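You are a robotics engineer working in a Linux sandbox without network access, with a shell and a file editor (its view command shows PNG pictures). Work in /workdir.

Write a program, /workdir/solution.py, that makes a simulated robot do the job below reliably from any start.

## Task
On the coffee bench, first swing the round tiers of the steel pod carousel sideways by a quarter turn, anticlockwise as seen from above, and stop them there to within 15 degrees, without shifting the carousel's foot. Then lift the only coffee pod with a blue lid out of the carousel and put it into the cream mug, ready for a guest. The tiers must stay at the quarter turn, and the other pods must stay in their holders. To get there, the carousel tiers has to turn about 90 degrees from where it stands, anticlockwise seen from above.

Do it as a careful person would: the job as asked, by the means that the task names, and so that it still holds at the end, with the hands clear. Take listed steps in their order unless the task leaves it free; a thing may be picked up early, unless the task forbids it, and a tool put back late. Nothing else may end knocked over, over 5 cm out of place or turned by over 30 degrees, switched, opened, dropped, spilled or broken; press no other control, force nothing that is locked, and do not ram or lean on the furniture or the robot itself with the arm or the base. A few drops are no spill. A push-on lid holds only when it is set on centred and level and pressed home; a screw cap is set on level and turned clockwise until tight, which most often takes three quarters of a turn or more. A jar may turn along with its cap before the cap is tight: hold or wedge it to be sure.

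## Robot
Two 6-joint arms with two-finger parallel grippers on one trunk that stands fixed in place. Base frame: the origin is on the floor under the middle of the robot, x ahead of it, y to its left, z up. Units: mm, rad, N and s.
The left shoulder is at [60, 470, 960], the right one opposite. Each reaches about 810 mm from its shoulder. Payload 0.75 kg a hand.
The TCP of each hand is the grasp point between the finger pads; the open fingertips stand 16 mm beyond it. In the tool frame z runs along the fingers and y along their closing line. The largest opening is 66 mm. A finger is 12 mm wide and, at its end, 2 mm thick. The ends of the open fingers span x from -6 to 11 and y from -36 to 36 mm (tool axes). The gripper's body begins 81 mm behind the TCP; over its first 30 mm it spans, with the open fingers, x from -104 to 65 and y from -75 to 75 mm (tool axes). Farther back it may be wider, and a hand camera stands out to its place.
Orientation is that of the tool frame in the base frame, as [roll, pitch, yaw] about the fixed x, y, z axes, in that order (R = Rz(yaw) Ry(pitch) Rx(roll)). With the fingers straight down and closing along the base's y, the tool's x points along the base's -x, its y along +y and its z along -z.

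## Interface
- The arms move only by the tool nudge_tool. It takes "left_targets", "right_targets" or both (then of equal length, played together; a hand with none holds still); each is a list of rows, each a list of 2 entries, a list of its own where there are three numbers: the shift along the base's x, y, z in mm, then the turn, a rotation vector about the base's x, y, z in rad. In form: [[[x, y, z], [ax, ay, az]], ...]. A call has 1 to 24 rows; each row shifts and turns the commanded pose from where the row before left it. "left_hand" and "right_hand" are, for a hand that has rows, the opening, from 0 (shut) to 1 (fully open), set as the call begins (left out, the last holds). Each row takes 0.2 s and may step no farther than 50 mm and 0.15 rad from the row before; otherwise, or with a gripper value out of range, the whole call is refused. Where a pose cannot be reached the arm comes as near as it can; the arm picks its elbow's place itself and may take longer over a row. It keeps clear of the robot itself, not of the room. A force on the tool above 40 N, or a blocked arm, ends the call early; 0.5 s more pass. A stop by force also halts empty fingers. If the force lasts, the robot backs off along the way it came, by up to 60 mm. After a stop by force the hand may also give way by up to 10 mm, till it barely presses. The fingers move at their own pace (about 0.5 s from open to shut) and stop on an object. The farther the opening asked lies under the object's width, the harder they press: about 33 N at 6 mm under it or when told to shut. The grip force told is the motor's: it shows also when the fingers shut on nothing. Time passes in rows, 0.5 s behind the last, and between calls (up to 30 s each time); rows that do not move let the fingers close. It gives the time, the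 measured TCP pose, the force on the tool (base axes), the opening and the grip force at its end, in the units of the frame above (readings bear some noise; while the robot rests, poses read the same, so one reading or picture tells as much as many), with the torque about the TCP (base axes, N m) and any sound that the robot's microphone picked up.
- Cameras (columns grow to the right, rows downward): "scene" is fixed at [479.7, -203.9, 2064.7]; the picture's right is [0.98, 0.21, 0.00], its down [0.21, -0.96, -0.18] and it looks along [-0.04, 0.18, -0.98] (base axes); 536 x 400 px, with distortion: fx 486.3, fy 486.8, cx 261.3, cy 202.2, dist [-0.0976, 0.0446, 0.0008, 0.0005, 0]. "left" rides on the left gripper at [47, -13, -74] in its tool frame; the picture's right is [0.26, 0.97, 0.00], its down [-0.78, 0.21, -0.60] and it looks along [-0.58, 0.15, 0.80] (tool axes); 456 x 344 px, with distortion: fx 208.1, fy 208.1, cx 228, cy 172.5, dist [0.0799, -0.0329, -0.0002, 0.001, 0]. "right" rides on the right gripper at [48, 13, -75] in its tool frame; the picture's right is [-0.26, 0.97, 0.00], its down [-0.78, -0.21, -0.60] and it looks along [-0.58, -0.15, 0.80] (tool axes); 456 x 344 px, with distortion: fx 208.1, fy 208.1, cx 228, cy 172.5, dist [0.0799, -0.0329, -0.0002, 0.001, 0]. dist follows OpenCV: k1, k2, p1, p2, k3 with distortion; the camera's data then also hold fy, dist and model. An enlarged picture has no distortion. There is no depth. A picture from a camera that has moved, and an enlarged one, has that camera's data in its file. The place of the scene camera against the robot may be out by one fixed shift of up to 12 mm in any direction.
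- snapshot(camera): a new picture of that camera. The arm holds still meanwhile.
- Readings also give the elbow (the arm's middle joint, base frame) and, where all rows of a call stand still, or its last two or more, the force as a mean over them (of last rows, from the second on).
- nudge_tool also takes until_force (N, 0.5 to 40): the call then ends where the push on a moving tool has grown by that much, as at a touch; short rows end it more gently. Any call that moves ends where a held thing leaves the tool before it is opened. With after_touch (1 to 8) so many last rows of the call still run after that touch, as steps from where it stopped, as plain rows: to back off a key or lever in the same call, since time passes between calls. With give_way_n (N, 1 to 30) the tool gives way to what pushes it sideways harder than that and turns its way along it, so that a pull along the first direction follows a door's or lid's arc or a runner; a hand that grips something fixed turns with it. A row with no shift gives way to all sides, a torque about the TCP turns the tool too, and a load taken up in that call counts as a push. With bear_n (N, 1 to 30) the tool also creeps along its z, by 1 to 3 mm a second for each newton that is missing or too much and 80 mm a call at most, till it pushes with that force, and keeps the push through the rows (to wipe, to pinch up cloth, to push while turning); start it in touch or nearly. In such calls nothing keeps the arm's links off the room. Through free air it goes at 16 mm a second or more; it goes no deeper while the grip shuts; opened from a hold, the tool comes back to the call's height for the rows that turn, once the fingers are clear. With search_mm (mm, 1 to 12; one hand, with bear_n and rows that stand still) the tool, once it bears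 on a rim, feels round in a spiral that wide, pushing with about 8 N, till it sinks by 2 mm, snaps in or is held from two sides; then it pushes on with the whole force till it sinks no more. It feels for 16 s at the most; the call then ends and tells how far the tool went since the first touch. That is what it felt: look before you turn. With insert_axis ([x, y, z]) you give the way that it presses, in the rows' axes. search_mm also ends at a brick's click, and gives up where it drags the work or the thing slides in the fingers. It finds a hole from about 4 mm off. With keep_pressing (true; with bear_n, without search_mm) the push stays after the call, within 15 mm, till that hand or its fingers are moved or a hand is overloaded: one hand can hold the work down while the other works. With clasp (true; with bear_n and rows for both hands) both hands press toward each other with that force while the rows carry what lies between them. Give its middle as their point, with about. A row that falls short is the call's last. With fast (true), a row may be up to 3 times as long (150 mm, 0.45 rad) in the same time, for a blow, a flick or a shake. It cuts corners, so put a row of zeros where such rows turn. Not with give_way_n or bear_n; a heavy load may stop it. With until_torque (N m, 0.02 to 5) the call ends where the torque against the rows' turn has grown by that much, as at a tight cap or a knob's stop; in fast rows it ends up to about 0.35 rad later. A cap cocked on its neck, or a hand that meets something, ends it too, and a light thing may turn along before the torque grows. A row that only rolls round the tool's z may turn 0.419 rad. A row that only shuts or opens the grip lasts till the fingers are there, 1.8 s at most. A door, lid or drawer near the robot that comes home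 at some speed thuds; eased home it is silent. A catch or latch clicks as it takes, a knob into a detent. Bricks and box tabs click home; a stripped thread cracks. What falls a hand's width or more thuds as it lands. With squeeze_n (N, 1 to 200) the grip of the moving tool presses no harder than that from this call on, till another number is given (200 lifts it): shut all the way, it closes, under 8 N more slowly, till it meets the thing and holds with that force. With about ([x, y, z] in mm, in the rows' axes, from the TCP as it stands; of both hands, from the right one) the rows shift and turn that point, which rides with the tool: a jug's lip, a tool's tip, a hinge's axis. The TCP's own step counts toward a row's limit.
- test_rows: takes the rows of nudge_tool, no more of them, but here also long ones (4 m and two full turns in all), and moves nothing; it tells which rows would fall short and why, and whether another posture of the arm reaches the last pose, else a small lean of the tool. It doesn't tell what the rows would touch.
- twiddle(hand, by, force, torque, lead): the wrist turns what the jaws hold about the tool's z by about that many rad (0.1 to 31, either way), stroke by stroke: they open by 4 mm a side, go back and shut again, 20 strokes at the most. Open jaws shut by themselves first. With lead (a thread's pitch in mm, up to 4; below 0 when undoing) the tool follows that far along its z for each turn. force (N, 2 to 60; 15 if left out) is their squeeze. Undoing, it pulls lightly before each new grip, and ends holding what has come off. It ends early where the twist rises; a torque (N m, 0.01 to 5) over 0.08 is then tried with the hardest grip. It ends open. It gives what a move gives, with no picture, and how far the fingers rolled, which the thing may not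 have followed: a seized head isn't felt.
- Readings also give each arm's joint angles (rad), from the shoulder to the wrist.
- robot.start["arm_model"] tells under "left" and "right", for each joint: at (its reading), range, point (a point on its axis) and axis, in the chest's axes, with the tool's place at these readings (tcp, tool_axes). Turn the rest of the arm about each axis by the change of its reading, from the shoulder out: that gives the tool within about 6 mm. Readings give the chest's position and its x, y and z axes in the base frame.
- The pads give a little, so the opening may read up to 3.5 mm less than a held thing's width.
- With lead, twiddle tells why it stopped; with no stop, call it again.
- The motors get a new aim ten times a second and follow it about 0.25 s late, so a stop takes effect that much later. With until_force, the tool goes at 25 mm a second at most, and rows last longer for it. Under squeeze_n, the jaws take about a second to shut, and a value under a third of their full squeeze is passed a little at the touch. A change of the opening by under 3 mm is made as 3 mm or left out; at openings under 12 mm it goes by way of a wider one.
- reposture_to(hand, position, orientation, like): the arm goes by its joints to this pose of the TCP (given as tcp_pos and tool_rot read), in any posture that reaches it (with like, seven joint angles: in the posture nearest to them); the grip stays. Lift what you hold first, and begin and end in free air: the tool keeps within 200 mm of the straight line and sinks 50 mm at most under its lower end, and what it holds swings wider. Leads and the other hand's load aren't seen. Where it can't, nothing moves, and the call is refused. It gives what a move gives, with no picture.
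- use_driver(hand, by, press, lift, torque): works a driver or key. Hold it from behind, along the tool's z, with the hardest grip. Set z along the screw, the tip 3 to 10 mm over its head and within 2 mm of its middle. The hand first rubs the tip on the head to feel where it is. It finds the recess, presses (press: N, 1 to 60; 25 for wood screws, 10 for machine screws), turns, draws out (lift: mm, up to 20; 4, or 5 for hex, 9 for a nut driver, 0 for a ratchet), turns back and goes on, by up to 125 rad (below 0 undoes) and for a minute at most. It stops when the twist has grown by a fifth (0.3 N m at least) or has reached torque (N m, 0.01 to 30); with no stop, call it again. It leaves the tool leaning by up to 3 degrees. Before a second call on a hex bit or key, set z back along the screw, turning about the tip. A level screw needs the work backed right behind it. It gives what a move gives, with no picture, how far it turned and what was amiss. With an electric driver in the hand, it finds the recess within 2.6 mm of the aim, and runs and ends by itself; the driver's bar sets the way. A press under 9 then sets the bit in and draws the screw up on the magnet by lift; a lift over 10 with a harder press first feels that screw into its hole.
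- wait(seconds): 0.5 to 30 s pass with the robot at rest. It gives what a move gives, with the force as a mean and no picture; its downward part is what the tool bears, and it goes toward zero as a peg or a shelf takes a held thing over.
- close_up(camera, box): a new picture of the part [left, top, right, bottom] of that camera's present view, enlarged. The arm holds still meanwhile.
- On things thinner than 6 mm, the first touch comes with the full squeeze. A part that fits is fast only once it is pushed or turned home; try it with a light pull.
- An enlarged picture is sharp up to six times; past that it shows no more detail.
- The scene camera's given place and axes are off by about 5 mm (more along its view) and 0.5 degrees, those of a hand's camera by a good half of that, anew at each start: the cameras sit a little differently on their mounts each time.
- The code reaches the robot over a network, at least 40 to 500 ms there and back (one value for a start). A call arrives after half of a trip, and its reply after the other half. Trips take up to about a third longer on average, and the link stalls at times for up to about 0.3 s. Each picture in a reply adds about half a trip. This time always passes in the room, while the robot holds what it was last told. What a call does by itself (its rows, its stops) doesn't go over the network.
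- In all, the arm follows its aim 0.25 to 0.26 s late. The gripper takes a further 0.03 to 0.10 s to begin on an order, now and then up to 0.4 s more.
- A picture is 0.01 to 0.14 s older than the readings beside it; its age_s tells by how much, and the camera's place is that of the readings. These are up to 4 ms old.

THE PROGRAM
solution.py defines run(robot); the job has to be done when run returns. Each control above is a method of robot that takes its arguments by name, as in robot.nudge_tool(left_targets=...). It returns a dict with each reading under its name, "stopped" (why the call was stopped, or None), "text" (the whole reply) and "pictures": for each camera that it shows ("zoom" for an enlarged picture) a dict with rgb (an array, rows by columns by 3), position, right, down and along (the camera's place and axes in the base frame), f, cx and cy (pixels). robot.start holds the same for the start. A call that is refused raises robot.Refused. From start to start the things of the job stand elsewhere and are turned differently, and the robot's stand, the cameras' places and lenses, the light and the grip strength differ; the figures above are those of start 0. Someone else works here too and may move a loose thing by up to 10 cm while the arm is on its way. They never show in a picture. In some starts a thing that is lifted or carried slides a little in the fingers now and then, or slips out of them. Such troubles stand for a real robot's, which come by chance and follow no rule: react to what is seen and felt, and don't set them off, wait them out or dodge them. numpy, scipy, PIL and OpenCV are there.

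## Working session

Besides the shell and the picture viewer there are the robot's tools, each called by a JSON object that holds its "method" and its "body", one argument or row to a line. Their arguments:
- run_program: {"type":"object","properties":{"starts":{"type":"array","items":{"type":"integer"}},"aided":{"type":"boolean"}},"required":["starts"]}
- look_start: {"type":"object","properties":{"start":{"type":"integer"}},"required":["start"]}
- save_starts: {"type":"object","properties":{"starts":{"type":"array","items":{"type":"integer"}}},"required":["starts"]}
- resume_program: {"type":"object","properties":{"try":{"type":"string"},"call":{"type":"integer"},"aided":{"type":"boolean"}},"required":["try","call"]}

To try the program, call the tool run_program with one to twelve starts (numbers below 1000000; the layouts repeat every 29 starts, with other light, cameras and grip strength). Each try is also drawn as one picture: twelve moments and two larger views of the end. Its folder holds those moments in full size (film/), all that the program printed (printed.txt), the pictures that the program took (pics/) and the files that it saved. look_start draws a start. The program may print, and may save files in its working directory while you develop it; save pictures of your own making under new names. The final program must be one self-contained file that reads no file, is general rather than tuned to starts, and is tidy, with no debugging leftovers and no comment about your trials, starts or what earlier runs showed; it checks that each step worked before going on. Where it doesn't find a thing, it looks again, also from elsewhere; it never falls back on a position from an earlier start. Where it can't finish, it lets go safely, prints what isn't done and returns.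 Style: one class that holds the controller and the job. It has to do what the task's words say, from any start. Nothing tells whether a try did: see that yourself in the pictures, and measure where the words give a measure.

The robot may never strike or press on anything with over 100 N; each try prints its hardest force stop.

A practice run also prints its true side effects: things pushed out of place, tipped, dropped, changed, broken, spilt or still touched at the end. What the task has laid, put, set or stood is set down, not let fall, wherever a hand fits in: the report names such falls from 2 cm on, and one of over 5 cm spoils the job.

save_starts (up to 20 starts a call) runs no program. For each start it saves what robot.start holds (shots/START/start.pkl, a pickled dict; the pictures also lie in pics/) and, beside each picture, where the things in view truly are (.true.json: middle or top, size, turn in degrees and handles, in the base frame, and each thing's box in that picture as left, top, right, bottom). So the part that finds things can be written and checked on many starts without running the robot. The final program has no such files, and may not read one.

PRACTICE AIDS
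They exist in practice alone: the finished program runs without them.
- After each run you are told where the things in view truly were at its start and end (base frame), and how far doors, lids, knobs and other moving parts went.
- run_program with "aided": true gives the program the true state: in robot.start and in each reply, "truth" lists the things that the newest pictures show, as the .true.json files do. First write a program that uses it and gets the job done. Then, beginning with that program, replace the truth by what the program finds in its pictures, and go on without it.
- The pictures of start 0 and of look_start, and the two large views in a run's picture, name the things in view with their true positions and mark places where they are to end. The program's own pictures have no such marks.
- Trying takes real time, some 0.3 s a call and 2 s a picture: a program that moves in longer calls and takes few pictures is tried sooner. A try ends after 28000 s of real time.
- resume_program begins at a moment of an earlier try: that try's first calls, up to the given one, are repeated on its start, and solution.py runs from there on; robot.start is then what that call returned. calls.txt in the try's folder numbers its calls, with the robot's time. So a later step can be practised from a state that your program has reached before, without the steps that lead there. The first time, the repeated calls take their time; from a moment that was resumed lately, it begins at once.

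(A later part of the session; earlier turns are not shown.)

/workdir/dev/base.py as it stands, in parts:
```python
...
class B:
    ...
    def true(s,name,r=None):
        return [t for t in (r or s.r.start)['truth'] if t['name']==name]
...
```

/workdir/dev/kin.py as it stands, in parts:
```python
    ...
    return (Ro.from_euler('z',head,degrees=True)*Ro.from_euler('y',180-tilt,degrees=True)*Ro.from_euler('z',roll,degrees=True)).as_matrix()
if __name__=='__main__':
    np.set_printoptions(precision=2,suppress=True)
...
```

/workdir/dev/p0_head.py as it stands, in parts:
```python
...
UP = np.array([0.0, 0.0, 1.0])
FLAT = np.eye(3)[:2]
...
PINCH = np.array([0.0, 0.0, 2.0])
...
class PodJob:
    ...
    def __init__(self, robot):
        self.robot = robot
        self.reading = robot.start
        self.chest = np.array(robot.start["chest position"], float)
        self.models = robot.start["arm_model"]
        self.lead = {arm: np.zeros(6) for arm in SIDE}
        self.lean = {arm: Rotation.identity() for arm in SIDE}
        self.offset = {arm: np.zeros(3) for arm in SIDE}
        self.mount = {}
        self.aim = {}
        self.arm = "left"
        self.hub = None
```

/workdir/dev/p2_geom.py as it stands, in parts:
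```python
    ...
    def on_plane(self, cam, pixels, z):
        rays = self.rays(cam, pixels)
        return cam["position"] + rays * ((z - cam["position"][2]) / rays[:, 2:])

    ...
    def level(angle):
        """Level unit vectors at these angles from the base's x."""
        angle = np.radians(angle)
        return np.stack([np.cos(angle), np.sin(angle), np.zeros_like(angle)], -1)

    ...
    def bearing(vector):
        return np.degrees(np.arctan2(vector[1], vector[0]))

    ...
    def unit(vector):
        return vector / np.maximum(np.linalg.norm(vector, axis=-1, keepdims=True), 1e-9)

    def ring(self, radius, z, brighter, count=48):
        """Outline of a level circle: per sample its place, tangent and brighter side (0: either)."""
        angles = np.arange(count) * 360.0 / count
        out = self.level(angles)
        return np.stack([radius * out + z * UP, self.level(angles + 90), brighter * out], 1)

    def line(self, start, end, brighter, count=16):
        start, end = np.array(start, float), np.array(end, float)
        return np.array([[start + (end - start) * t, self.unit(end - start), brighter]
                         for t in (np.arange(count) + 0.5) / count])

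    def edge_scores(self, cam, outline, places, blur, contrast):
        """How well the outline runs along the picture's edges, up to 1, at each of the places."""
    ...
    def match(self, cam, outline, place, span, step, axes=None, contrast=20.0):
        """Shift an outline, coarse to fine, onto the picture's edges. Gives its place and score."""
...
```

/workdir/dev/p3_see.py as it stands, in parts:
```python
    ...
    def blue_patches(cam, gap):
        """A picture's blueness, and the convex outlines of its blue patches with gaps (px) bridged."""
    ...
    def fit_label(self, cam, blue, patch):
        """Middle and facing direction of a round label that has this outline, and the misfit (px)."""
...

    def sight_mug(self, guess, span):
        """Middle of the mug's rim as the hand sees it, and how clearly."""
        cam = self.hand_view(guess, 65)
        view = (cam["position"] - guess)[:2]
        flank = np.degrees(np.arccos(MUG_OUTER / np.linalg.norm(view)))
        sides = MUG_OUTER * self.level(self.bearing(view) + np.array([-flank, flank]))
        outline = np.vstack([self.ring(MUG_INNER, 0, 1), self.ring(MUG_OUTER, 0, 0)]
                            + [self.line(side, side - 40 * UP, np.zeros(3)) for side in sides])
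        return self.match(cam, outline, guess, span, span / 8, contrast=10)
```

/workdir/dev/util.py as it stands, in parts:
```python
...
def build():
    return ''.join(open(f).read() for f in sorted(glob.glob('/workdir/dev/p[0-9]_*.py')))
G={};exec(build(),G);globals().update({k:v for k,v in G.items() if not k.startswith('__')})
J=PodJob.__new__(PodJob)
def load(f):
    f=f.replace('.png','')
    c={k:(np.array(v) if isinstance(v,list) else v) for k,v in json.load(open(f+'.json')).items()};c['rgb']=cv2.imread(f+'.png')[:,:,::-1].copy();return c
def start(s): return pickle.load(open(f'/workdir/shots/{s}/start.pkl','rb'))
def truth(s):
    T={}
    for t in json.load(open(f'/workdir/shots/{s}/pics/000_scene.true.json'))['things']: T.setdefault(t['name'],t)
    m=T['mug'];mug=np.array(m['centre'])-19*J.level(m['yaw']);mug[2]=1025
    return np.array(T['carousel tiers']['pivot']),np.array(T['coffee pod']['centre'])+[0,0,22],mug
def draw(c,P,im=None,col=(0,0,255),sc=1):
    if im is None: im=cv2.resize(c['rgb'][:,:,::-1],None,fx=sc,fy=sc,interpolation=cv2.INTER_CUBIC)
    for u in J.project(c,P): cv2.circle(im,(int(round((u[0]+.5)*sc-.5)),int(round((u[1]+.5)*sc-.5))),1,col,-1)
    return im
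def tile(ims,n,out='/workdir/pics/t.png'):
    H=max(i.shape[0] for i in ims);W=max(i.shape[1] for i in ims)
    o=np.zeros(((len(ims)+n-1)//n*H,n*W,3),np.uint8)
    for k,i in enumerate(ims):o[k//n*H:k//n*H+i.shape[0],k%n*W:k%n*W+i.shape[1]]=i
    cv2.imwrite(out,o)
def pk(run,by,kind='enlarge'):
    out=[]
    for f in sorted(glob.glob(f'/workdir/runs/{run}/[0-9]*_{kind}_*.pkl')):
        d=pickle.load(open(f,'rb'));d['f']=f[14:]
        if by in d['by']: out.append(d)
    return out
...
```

View /workdir/pics/t.png

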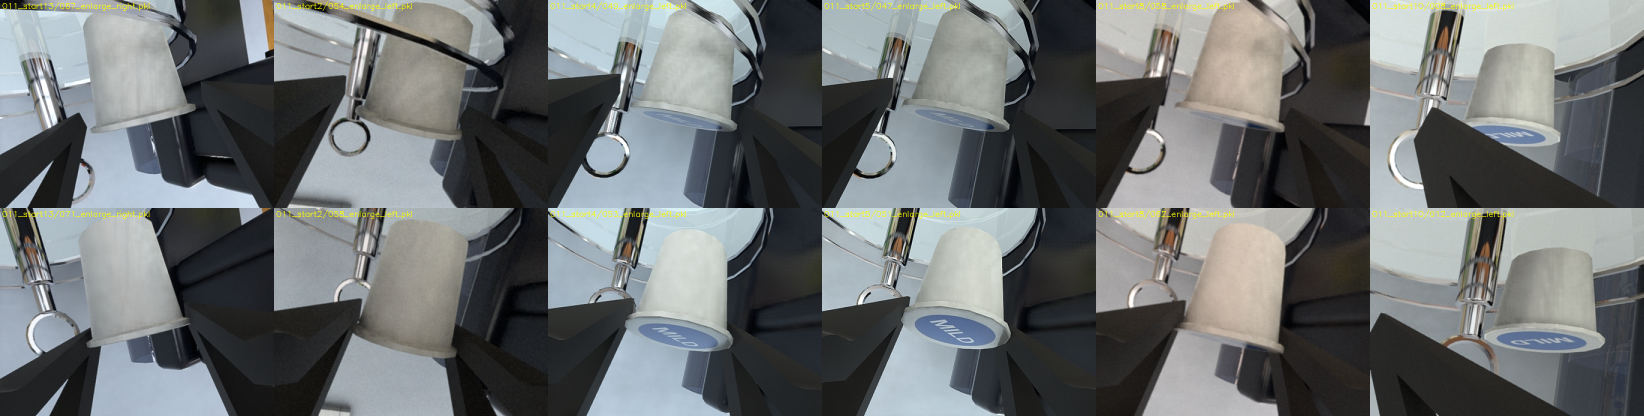

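```bash
cd /workdir && cat > /tmp/t3.py <<'EOF'
import sys,time,re;sys.path.insert(0,'/workdir/dev')
from util import *
from scipy.optimize import minimize
def outline(eye,R=36.75,a=2.25,W=39.,H=40):
    mid=J.ring(R,-a,1)
    out=J.unit(np.cross(mid[:,1],eye-mid[:,0]))
    inner=np.stack([mid[:,0]-a*out,mid[:,1],out],1)
    outer=np.stack([mid[:,0]+a*out,mid[:,1],0*out],1)[mid[:,2]@eye<W]
    flank=np.degrees(np.arccos(min(W/np.hypot(*eye[:2]),1)))
    sides=W*J.level(J.bearing(eye)+np.array([-flank,flank]))
    return np.vstack([inner,outer]+[J.line(s-3*UP,s-H*UP,np.zeros(3)) for s in sides])
def logged(d):
    run,n=d['f'].split('/');n=int(n[:3])
    l=[l for l in open(f'runs/{run}/log.txt') if l.startswith(f'#{n} sight_mug')][0]
    return np.array(re.search(r'\[(.*?)\]',l).group(1).split(),float)
if __name__=='__main__':
  ims=[]
  for d in pk('011_*','sight_mug'):
    if 'deliver' in d['by']: continue
    cam=d['cam'];g=d['args'][0];p0=logged(d)
    p,sc=J.match(cam,outline(cam['position']-p0),p0,12,2,contrast=10)
    def mk(x):
        r=Rotation.from_rotvec([x[3]/40,x[4]/40,0]);o=outline(r.inv().apply(cam['position']-p-x[:3]),36.75+x[5]/3,2.25+x[6]/3)
        return r.apply(o.reshape(-1,3)).reshape(-1,3,3)
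    f=lambda x,b:-J.edge_scores(cam,mk(x),(p+x[:3])[None],b,30)[0]
    x=np.zeros(7)
    for b in (2.5,1.2): r=minimize(f,x,args=(b,),method='Nelder-Mead',options=dict(initial_simplex=x+np.vstack([np.zeros(7),np.eye(7)*b/2]),maxfev=300));x=r.x
    print(d['f'][:16],p0,(p-p0).round(1),'%.2f'%sc,'|',(p+x[:3]-p0).round(1),np.degrees(x[3:5]/40).round(1),(np.array([36.75,2.25])+x[5:]/3).round(1),'%.2f'%-r.fun)
    ims.append(draw(cam,mk(x)[:,0]+p+x[:3]))
  tile(ims[:6],3)
EOF
python3 /tmp/t3.py
```

```text
011_start13/050_ [ 398.4 -131.6 1022.8] [0.1 0.2 0.8] 0.56 | [0.4 0.5 0.7] [ 0.2 -0.2] [37.5  1.2] 0.51
011_start13/052_ [ 396.8 -130.7 1022.3] [ 0.  -0.2  0.5] 0.46 | [0.5 0.  0.9] [ 0.2 -0.1] [37.2  1.2] 0.40
011_start2/040_e [ 486.1  -94.  1022.6] [-7.1  8.1  3.5] 0.45 | [-6.8  7.5  3.3] [ 0.3 -0. ] [37.2  1.1] 0.39
011_start2/043_e [ 479.3  -88.7 1026.1] [ 0.1 -0.1  0.8] 0.37 | [ 0.6 -0.3  0.9] [-0.1 -0.2] [37.   1.2] 0.34
011_start4/033_e [ 404.8  -89.7 1032.3] [-0.4  0.2  1.5] 0.49 | [ 1.8 -3.3  0.3] [-1.   0.1] [37.4  1.3] 0.49
011_start4/035_e [ 402.4  -91.8 1031.8] [ 0.4 -1.9  1.1] 0.43 | [ 0.9 -1.7  0.8] [-1.3  0.1] [37.1  1.3] 0.46
011_start5/032_e [ 399.1  -81.4 1028.1] [0.1 0.3 1.1] 0.54 | [ 1.6 -2.8  0.1] [0.3 0.2] [37.6  1.3] 0.46
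011_start5/035_e [ 397.3  -85.3 1030.7] [ 0.1 -0.3  0.7] 0.51 | [ 0.6 -1.4  0.6] [-0.   0.3] [37.2  1.3] 0.45
011_start8/043_e [ 370.8 -123.9 1028.7] [-0.1  0.3  1.4] 0.49 | [ 0.1 -0.1  1.1] [0.1 0.5] [37.   1.4] 0.42
011_start8/046_e [ 370.3 -125.8 1029.6] [0.1 0.4 1.4] 0.45 | [ 0.4 -0.3  1.1] [-0.1  0.6] [37.   1.5] 0.37
```

View /workdir/pics/t.png

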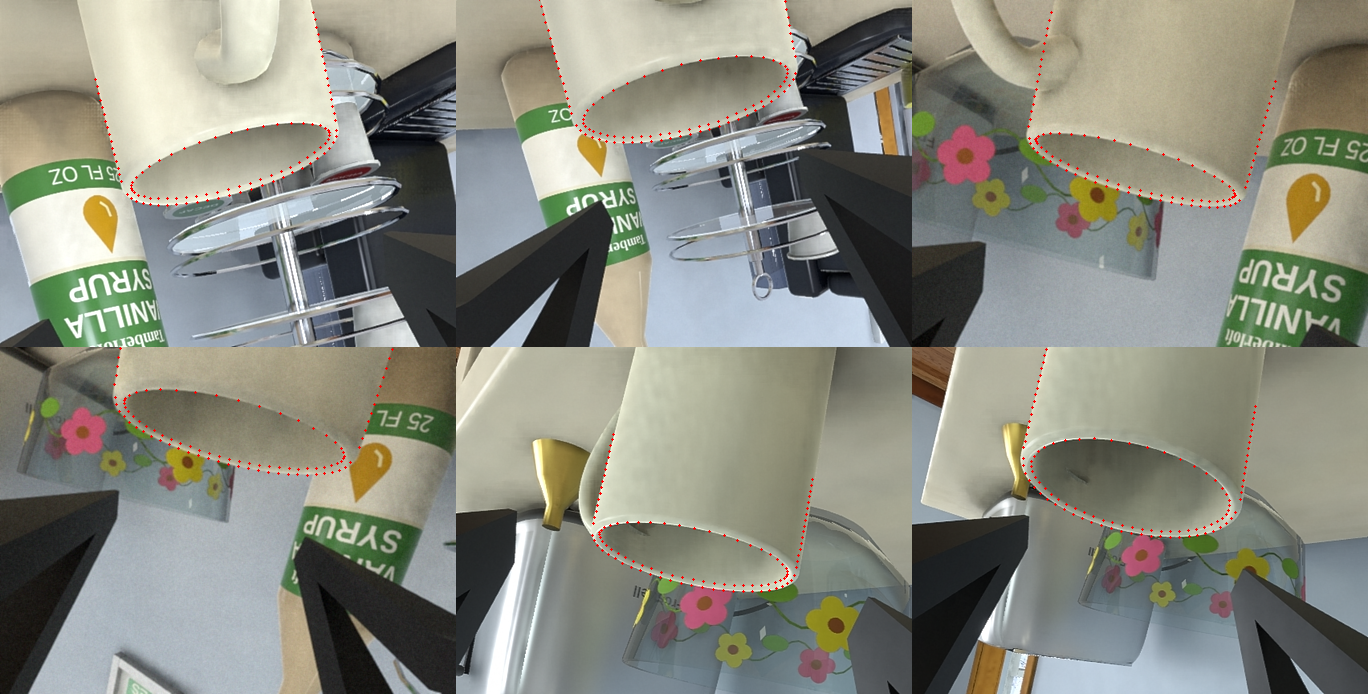

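```bash
cd /workdir && grep -E "fit_|sight_lid" runs/011_start2/log.txt; awk '/#64 t/{f=1} f' runs/011_start2/log.txt | grep -vE "match" | cut -c1-110 | head -18; python3 - <<'EOF'
import sys,types;sys.path.insert(0,'/workdir/dev')
from util import *
ims=[]
for d in pk('011_start2','sight_lid')[1:]:
    cam=d['cam'];g=d['args'][0];scale=cam['f']/np.linalg.norm(g-cam['position'])
    blue,P=J.blue_patches(cam,scale)
    for p in P:
        if cv2.minEnclosingCircle(p)[1]>11*scale: x=J.fit_label(cam,blue,p);print(x)
    ims.append(draw(cam,np.vstack([J.ring(18.7,0,0)[:,0],J.ring(25,0,0)[:,0],J.ring(18.5,-44,0)[:,0]])+x[0]))
for s in (2,5):
  for d in [d for d in pk(f'011_start{s}','pick') if 'sight_lid' not in d['by']]:
    at,att=d['pose'];ims.append(draw(d['cam'],np.vstack([J.ring(25,0,0)[:,0],J.ring(18.5,-44,0)[:,0]])+at+att.apply(PINCH)))
tile(ims,3)
EOF
```

```text
#8 fit_label -> ([600.6 112.2 1119.0] [0.037 0.041 0.998] 0.22)
#8 sight_lid -> True offset [-10.9 13.9 -2.9] lean [2.4 -2.1 0.0]
#48 fit_label -> ([523.6 97.1 1123.6] [0.007 -0.005 1.000] 0.25)
#48 sight_lid -> True offset [-14.0 13.3 -6.8] lean [2.1 -2.5 0.0]
#50 fit_label -> ([524.4 97.3 1125.0] [-0.003 0.004 1.000] 0.23)
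#50 sight_lid -> True offset [-13.8 14.0 -6.1] lean [2.3 -2.3 0.0]
  #64 t90 l 7 [479.5 -87.0 1083.6] e [1.6 0.6 -5.3] h-39/t66/r0 F26 w46.5/8 
      TRUE coffee pod ([477.0, -91.0, 1060.0], 1)
  #65 t92 l 2 [479.8 -88.3 1095.1] e [1.9 -0.7 6.2] h-39/t66/r0 F5 w46.5/8 
      TRUE coffee pod ([478.0, -93.0, 1072.0], 0)
  #66 t93 l 3 [478.6 -86.9 1083.3] e [0.7 0.7 -5.6] h-39/t66/r0 F27 w46.5/8 
      TRUE coffee pod ([476.0, -91.0, 1060.0], 1)
  #67 t94 l 2 [476.6 -90.1 1088.8] e [-1.3 -2.5 -0.1] h-39/t66/r0 F9 w46.5/9 
      TRUE coffee pod ([474.0, -94.0, 1065.0], 0)
      TRUE coffee pod ([474.0, -94.0, 1066.0], 0)
  #70 t97 l 7 [477.9 -85.4 1052.5] e [-0.0 2.2 -6.4] h-39/t66/r0 F9 w46.5/8 
      TRUE coffee pod ([475.0, -90.0, 1030.0], 0)
  #71 t98 l 3 [477.6 -87.5 1063.4] e [-0.3 0.1 4.5] h-39/t66/r0 F11 w46.5/8 
      TRUE coffee pod ([475.0, -92.0, 1040.0], 0)
  #72 t99 l 2 [478.0 -87.3 1060.0] e [0.1 0.3 1.1] h-39/t66/r0 F6 w46.5/9 
      TRUE coffee pod ([475.0, -92.0, 1037.0], 0)
#73 sight_mug -> ([480.3 -89.4 1026.3] 0.34) guess err [-7.1 2.7 0.9] seen err [-6.1 2.1 1.1]
  #74 t101 l 3 [477.1 -87.2 1048.0] e [-0.8 0.4 1.1] h-39/t66/r0 F7 w46.5/9 
      TRUE coffee pod ([474.0, -92.0, 1025.0], 0)
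(array([ 523.63,   97.08, 1123.57]), array([ 0.01, -0.  ,  1.  ]), np.float64(0.24740315359121587))
(array([ 522.96,   96.94, 1123.76]), array([ 0.01, -0.01,  1.  ]), np.float64(0.2563223720524679))
(array([ 524.36,   97.29, 1124.99]), array([-0.,  0.,  1.]), np.float64(0.23455907269246673))
(array([ 523.67,   97.24, 1125.15]), array([-0.01,  0.01,  1.  ]), np.float64(0.25737358217544437))
```

View /workdir/pics/t.png

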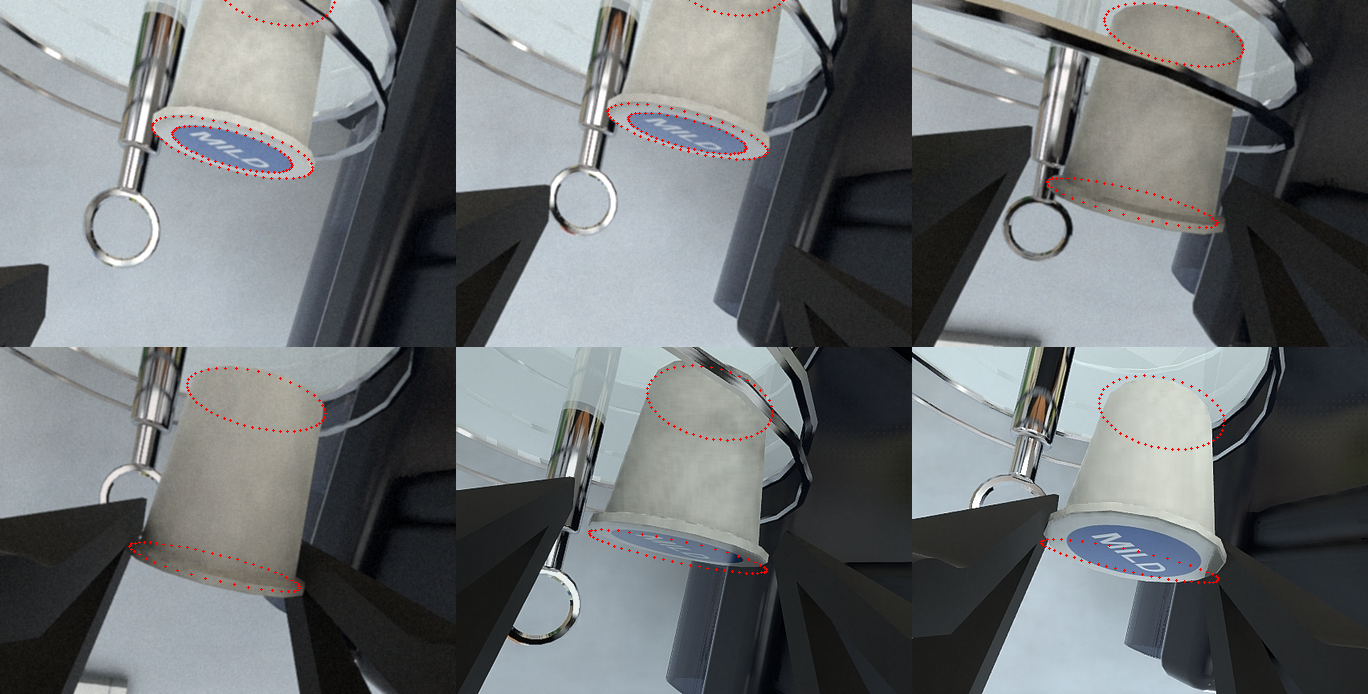

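```bash
cd /workdir && python3 - <<'EOF'
import sys,types;sys.path.insert(0,'/workdir/dev');sys.path.insert(0,'/tmp')
from t3 import *
ims=[]
for s in (2,8):
  for d in [d for d in pk(f'011_start{s}','deliver') if 'sight_mug' in d['by']]:
    at,att=d['pose'];im=draw(d['cam'],np.vstack([J.ring(25,0,0)[:,0]])+at+att.apply(PINCH));p=logged(d)
    ims.append(draw(d['cam'],outline(d['cam']['position']-p,37.2,1.4)[::2,0]+p,im,(0,255,0)))
  ims+=[bgr(d['cam']) for d in pk(f'011_start{s}','deliver') if d['cam']['name']=='scene'][1:]
tile(ims,3)
EOF
```

```text
(no output)
```

View /workdir/pics/t.png

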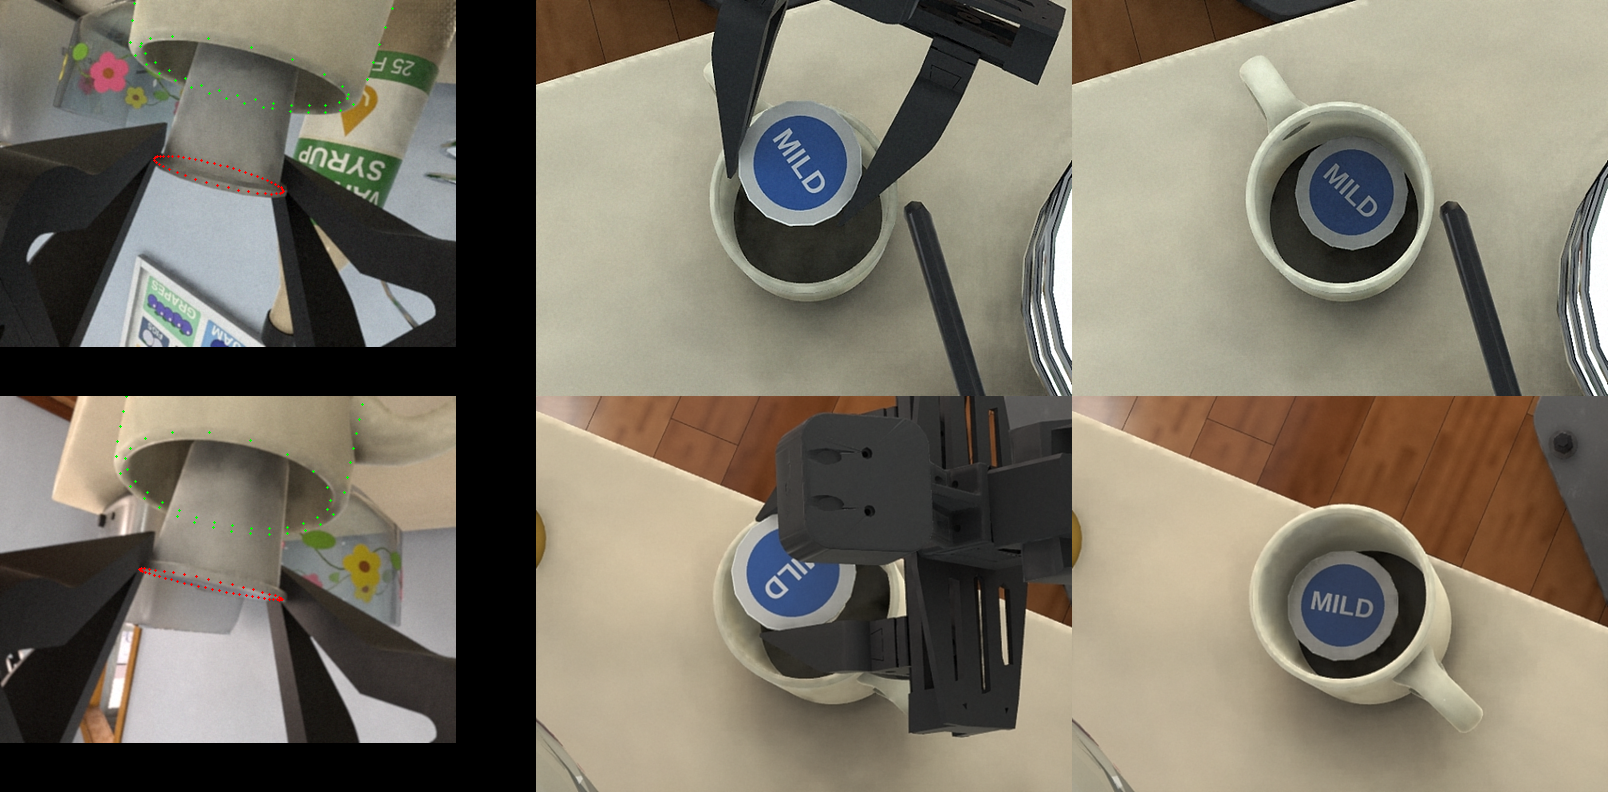

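```bash
cd /workdir && python3 - <<'EOF'
import json
for s in range(20):
    T={}
    for f in ('scene','left','right'):
        for t in json.load(open(f'shots/{s}/pics/000_{f}.true.json'))['things']: T.setdefault(t['name'],t)
    print(s,*[(n[:7],T[n].get('size')) for n in ('mug','coffee pod','carousel tiers','pod carousel') if n in T])
print(T['mug'])
EOF
```

```text
0 ('mug', [116.0, 78.0, 95.0]) ('coffee ', [50.0, 50.0, 44.0]) ('carouse', None)
1 ('mug', [116.0, 78.0, 95.0]) ('coffee ', [50.0, 50.0, 44.0]) ('carouse', None)
2 ('mug', [116.0, 78.0, 95.0]) ('coffee ', [50.0, 50.0, 44.0]) ('carouse', None)
3 ('mug', [116.0, 78.0, 95.0]) ('coffee ', [50.0, 50.0, 44.0]) ('carouse', None)
4 ('mug', [116.0, 78.0, 95.0]) ('coffee ', [50.0, 50.0, 44.0]) ('carouse', None) ('pod car', [140.0, 140.0, 215.0])
5 ('mug', [116.0, 78.0, 95.0]) ('coffee ', [50.0, 50.0, 44.0]) ('carouse', None) ('pod car', [140.0, 140.0, 215.0])
6 ('mug', [116.0, 78.0, 95.0]) ('coffee ', [50.0, 50.0, 44.0]) ('carouse', None)
7 ('mug', [116.0, 78.0, 95.0]) ('coffee ', [50.0, 50.0, 44.0]) ('carouse', None)
8 ('mug', [116.0, 78.0, 95.0]) ('coffee ', [50.0, 50.0, 44.0]) ('carouse', None)
9 ('mug', [116.0, 78.0, 95.0]) ('coffee ', [50.0, 50.0, 44.0]) ('carouse', None)
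10 ('mug', [116.0, 78.0, 95.0]) ('coffee ', [50.0, 50.0, 44.0]) ('carouse', None) ('pod car', [140.0, 140.0, 215.0])
11 ('mug', [116.0, 78.0, 95.0]) ('coffee ', [50.0, 50.0, 44.0]) ('carouse', None)
12 ('mug', [116.0, 78.0, 95.0]) ('coffee ', [50.0, 50.0, 44.0]) ('carouse', None)
13 ('mug', [116.0, 78.0, 95.0]) ('coffee ', [50.0, 50.0, 44.0]) ('carouse', None)
14 ('mug', [116.0, 78.0, 95.0]) ('coffee ', [50.0, 50.0, 44.0]) ('carouse', None)
15 ('mug', [116.0, 78.0, 95.0]) ('coffee ', [50.0, 50.0, 44.0]) ('carouse', None) ('pod car', [140.0, 140.0, 215.0])
16 ('mug', [116.0, 78.0, 95.0]) ('coffee ', [50.0, 50.0, 44.0]) ('carouse', None)
17 ('mug', [116.0, 78.0, 95.0]) ('coffee ', [50.0, 50.0, 44.0]) ('carouse', None)
18 ('mug', [116.0, 78.0, 95.0]) ('coffee ', [50.0, 50.0, 44.0]) ('carouse', None)
19 ('mug', [116.0, 78.0, 95.0]) ('coffee ', [50.0, 50.0, 44.0]) ('carouse', None)
{'name': 'mug', 'centre': [487.0, -119.0, 977.0], 'size': [116.0, 78.0, 95.0], 'yaw': 115.0, 'tilt': 0, 'foot_top_z': [930.0, 1025.0], 'handles': [[465.0, -70.0, 985.0]], 'box': [240, 268, 280, 311]}
```

```bash
cd /workdir && python3 - <<'EOF'
import sys,types;sys.path.insert(0,'/workdir/dev');sys.path.insert(0,'/tmp')
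from t3 import *
for run in sorted(glob.glob('runs/01[01]_*')):
    D=pk(run[5:],'find_mug')
    if not D: continue
    d=D[0];cam=d['cam'];g=d['args'][0]
    R=[(J.match(cam,outline(cam['position']-g,r,1.7,r+1.8,80),g,6,1,FLAT)[1],r) for r in np.arange(34,41,.5)]
    d=pk(run[5:],'find_carousel')[0];c=d['cam'];rr=[cv2.minEnclosingCircle(J.on_plane(c,p,1131)[:,:2].astype(np.float32))[1] for p in J.blue_patches(c,20)[1]]
    print(run,'best %.2f r %.1f'%max(R),'at37 %.2f'%R[6][0],cam['position'].round(),round(cam['f']),np.round(rr,1)[:1])
for s in range(20):
    cam=start(s)['pictures']['scene'];C,lid,g=truth(s)
    R=[(J.match(cam,outline(cam['position']-g,r,1.7,r+1.8,80),g,20,2,FLAT)[1],r) for r in np.arange(33,42,.75)]
    print(s,'%.2f r %.1f'%max(R),end=' | ')
EOF
```

```text
runs/010_start0 best 0.54 r 38.0 at37 0.46 [ 480. -204. 2065.] 2550 [18.7]
runs/010_start13 best 0.55 r 38.0 at37 0.51 [ 433. -110. 2062.] 2510 [18.5]
runs/010_start4 best 0.52 r 37.5 at37 0.46 [ 557. -148. 1990.] 2309 [18.6]
runs/010_start7 best 0.55 r 37.5 at37 0.51 [ 666. -260. 2020.] 2471 [18.5]
runs/011_start10 best 0.53 r 38.0 at37 0.42 [  80.  -46. 1977.] 2201 [18.2]
runs/011_start13 best 0.55 r 38.0 at37 0.51 [ 433. -110. 2062.] 2510 [18.4]
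runs/011_start19 best 0.54 r 37.5 at37 0.48 [ 690. -194. 2029.] 2456 [18.5]
runs/011_start2 best 0.61 r 37.5 at37 0.53 [ 595. -108. 2045.] 2396 [18.5]
runs/011_start4 best 0.52 r 37.5 at37 0.46 [ 557. -148. 1990.] 2340 [18.6]
runs/011_start5 best 0.54 r 38.0 at37 0.42 [ 548. -154. 1989.] 2342 [18.8]
runs/011_start8 best 0.55 r 37.5 at37 0.48 [ 452.   59. 1983.] 2267 [18.4]
0 0.68 r 33.0 | 1 0.69 r 33.0 | 2 0.67 r 33.8 | 3 0.56 r 33.0 | 4 0.59 r 33.8 | 5 0.55 r 34.5 | 6 0.56 r 38.2 | 7 0.60 r 34.5 | 8 0.60 r 33.0 | 9 0.60 r 34.5 | 10 0.50 r 36.0 | 11 0.57 r 33.0 | 12 0.61 r 33.0 | 13 0.63 r 33.0 | 14 0.64 r 33.8 | 15 0.51 r 38.2 | 16 0.53 r 35.2 | 17 0.48 r 35.2 | 18 0.60 r 33.8 | 19 0.56 r 33.8 | 
```

```bash
cd /workdir && python3 - <<'EOF'
import sys,types;sys.path.insert(0,'/workdir/dev');sys.path.insert(0,'/tmp')
from t3 import *
ims=[]
for s in (2,):
  for d in [d for d in pk(f'011_start{s}','deliver') if 'sight_mug' in d['by']]:
    at,att=d['pose'];T=d['T'];print(T,at)
    p=np.array(T['mug'][0]) + [0, 0, 48] - T['coffee pod'][0] - [0, 0, 22] + at + att.apply(PINCH)
    ims.append(draw(d['cam'],outline(d['cam']['position']-p,37.2,1.4)[::2,0]+p,None,(0,0,255),sc=2)[:460,200:850])
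    ims.append(draw(d['cam'],np.zeros((0,3)),sc=2)[:460,200:850])
tile(ims,2)
EOF
```

```text
{'carousel tiers': ([570.0, 65.0, 1019.0], 91.6), 'coffee pod': ([475.0, -92.0, 1037.0], 0), 'mug': ([482.0, -95.0, 977.0], 0), 'pod carousel': ([570.0, 65.0, 1037.0], 0)} [ 478.   -87.3 1060. ]
```

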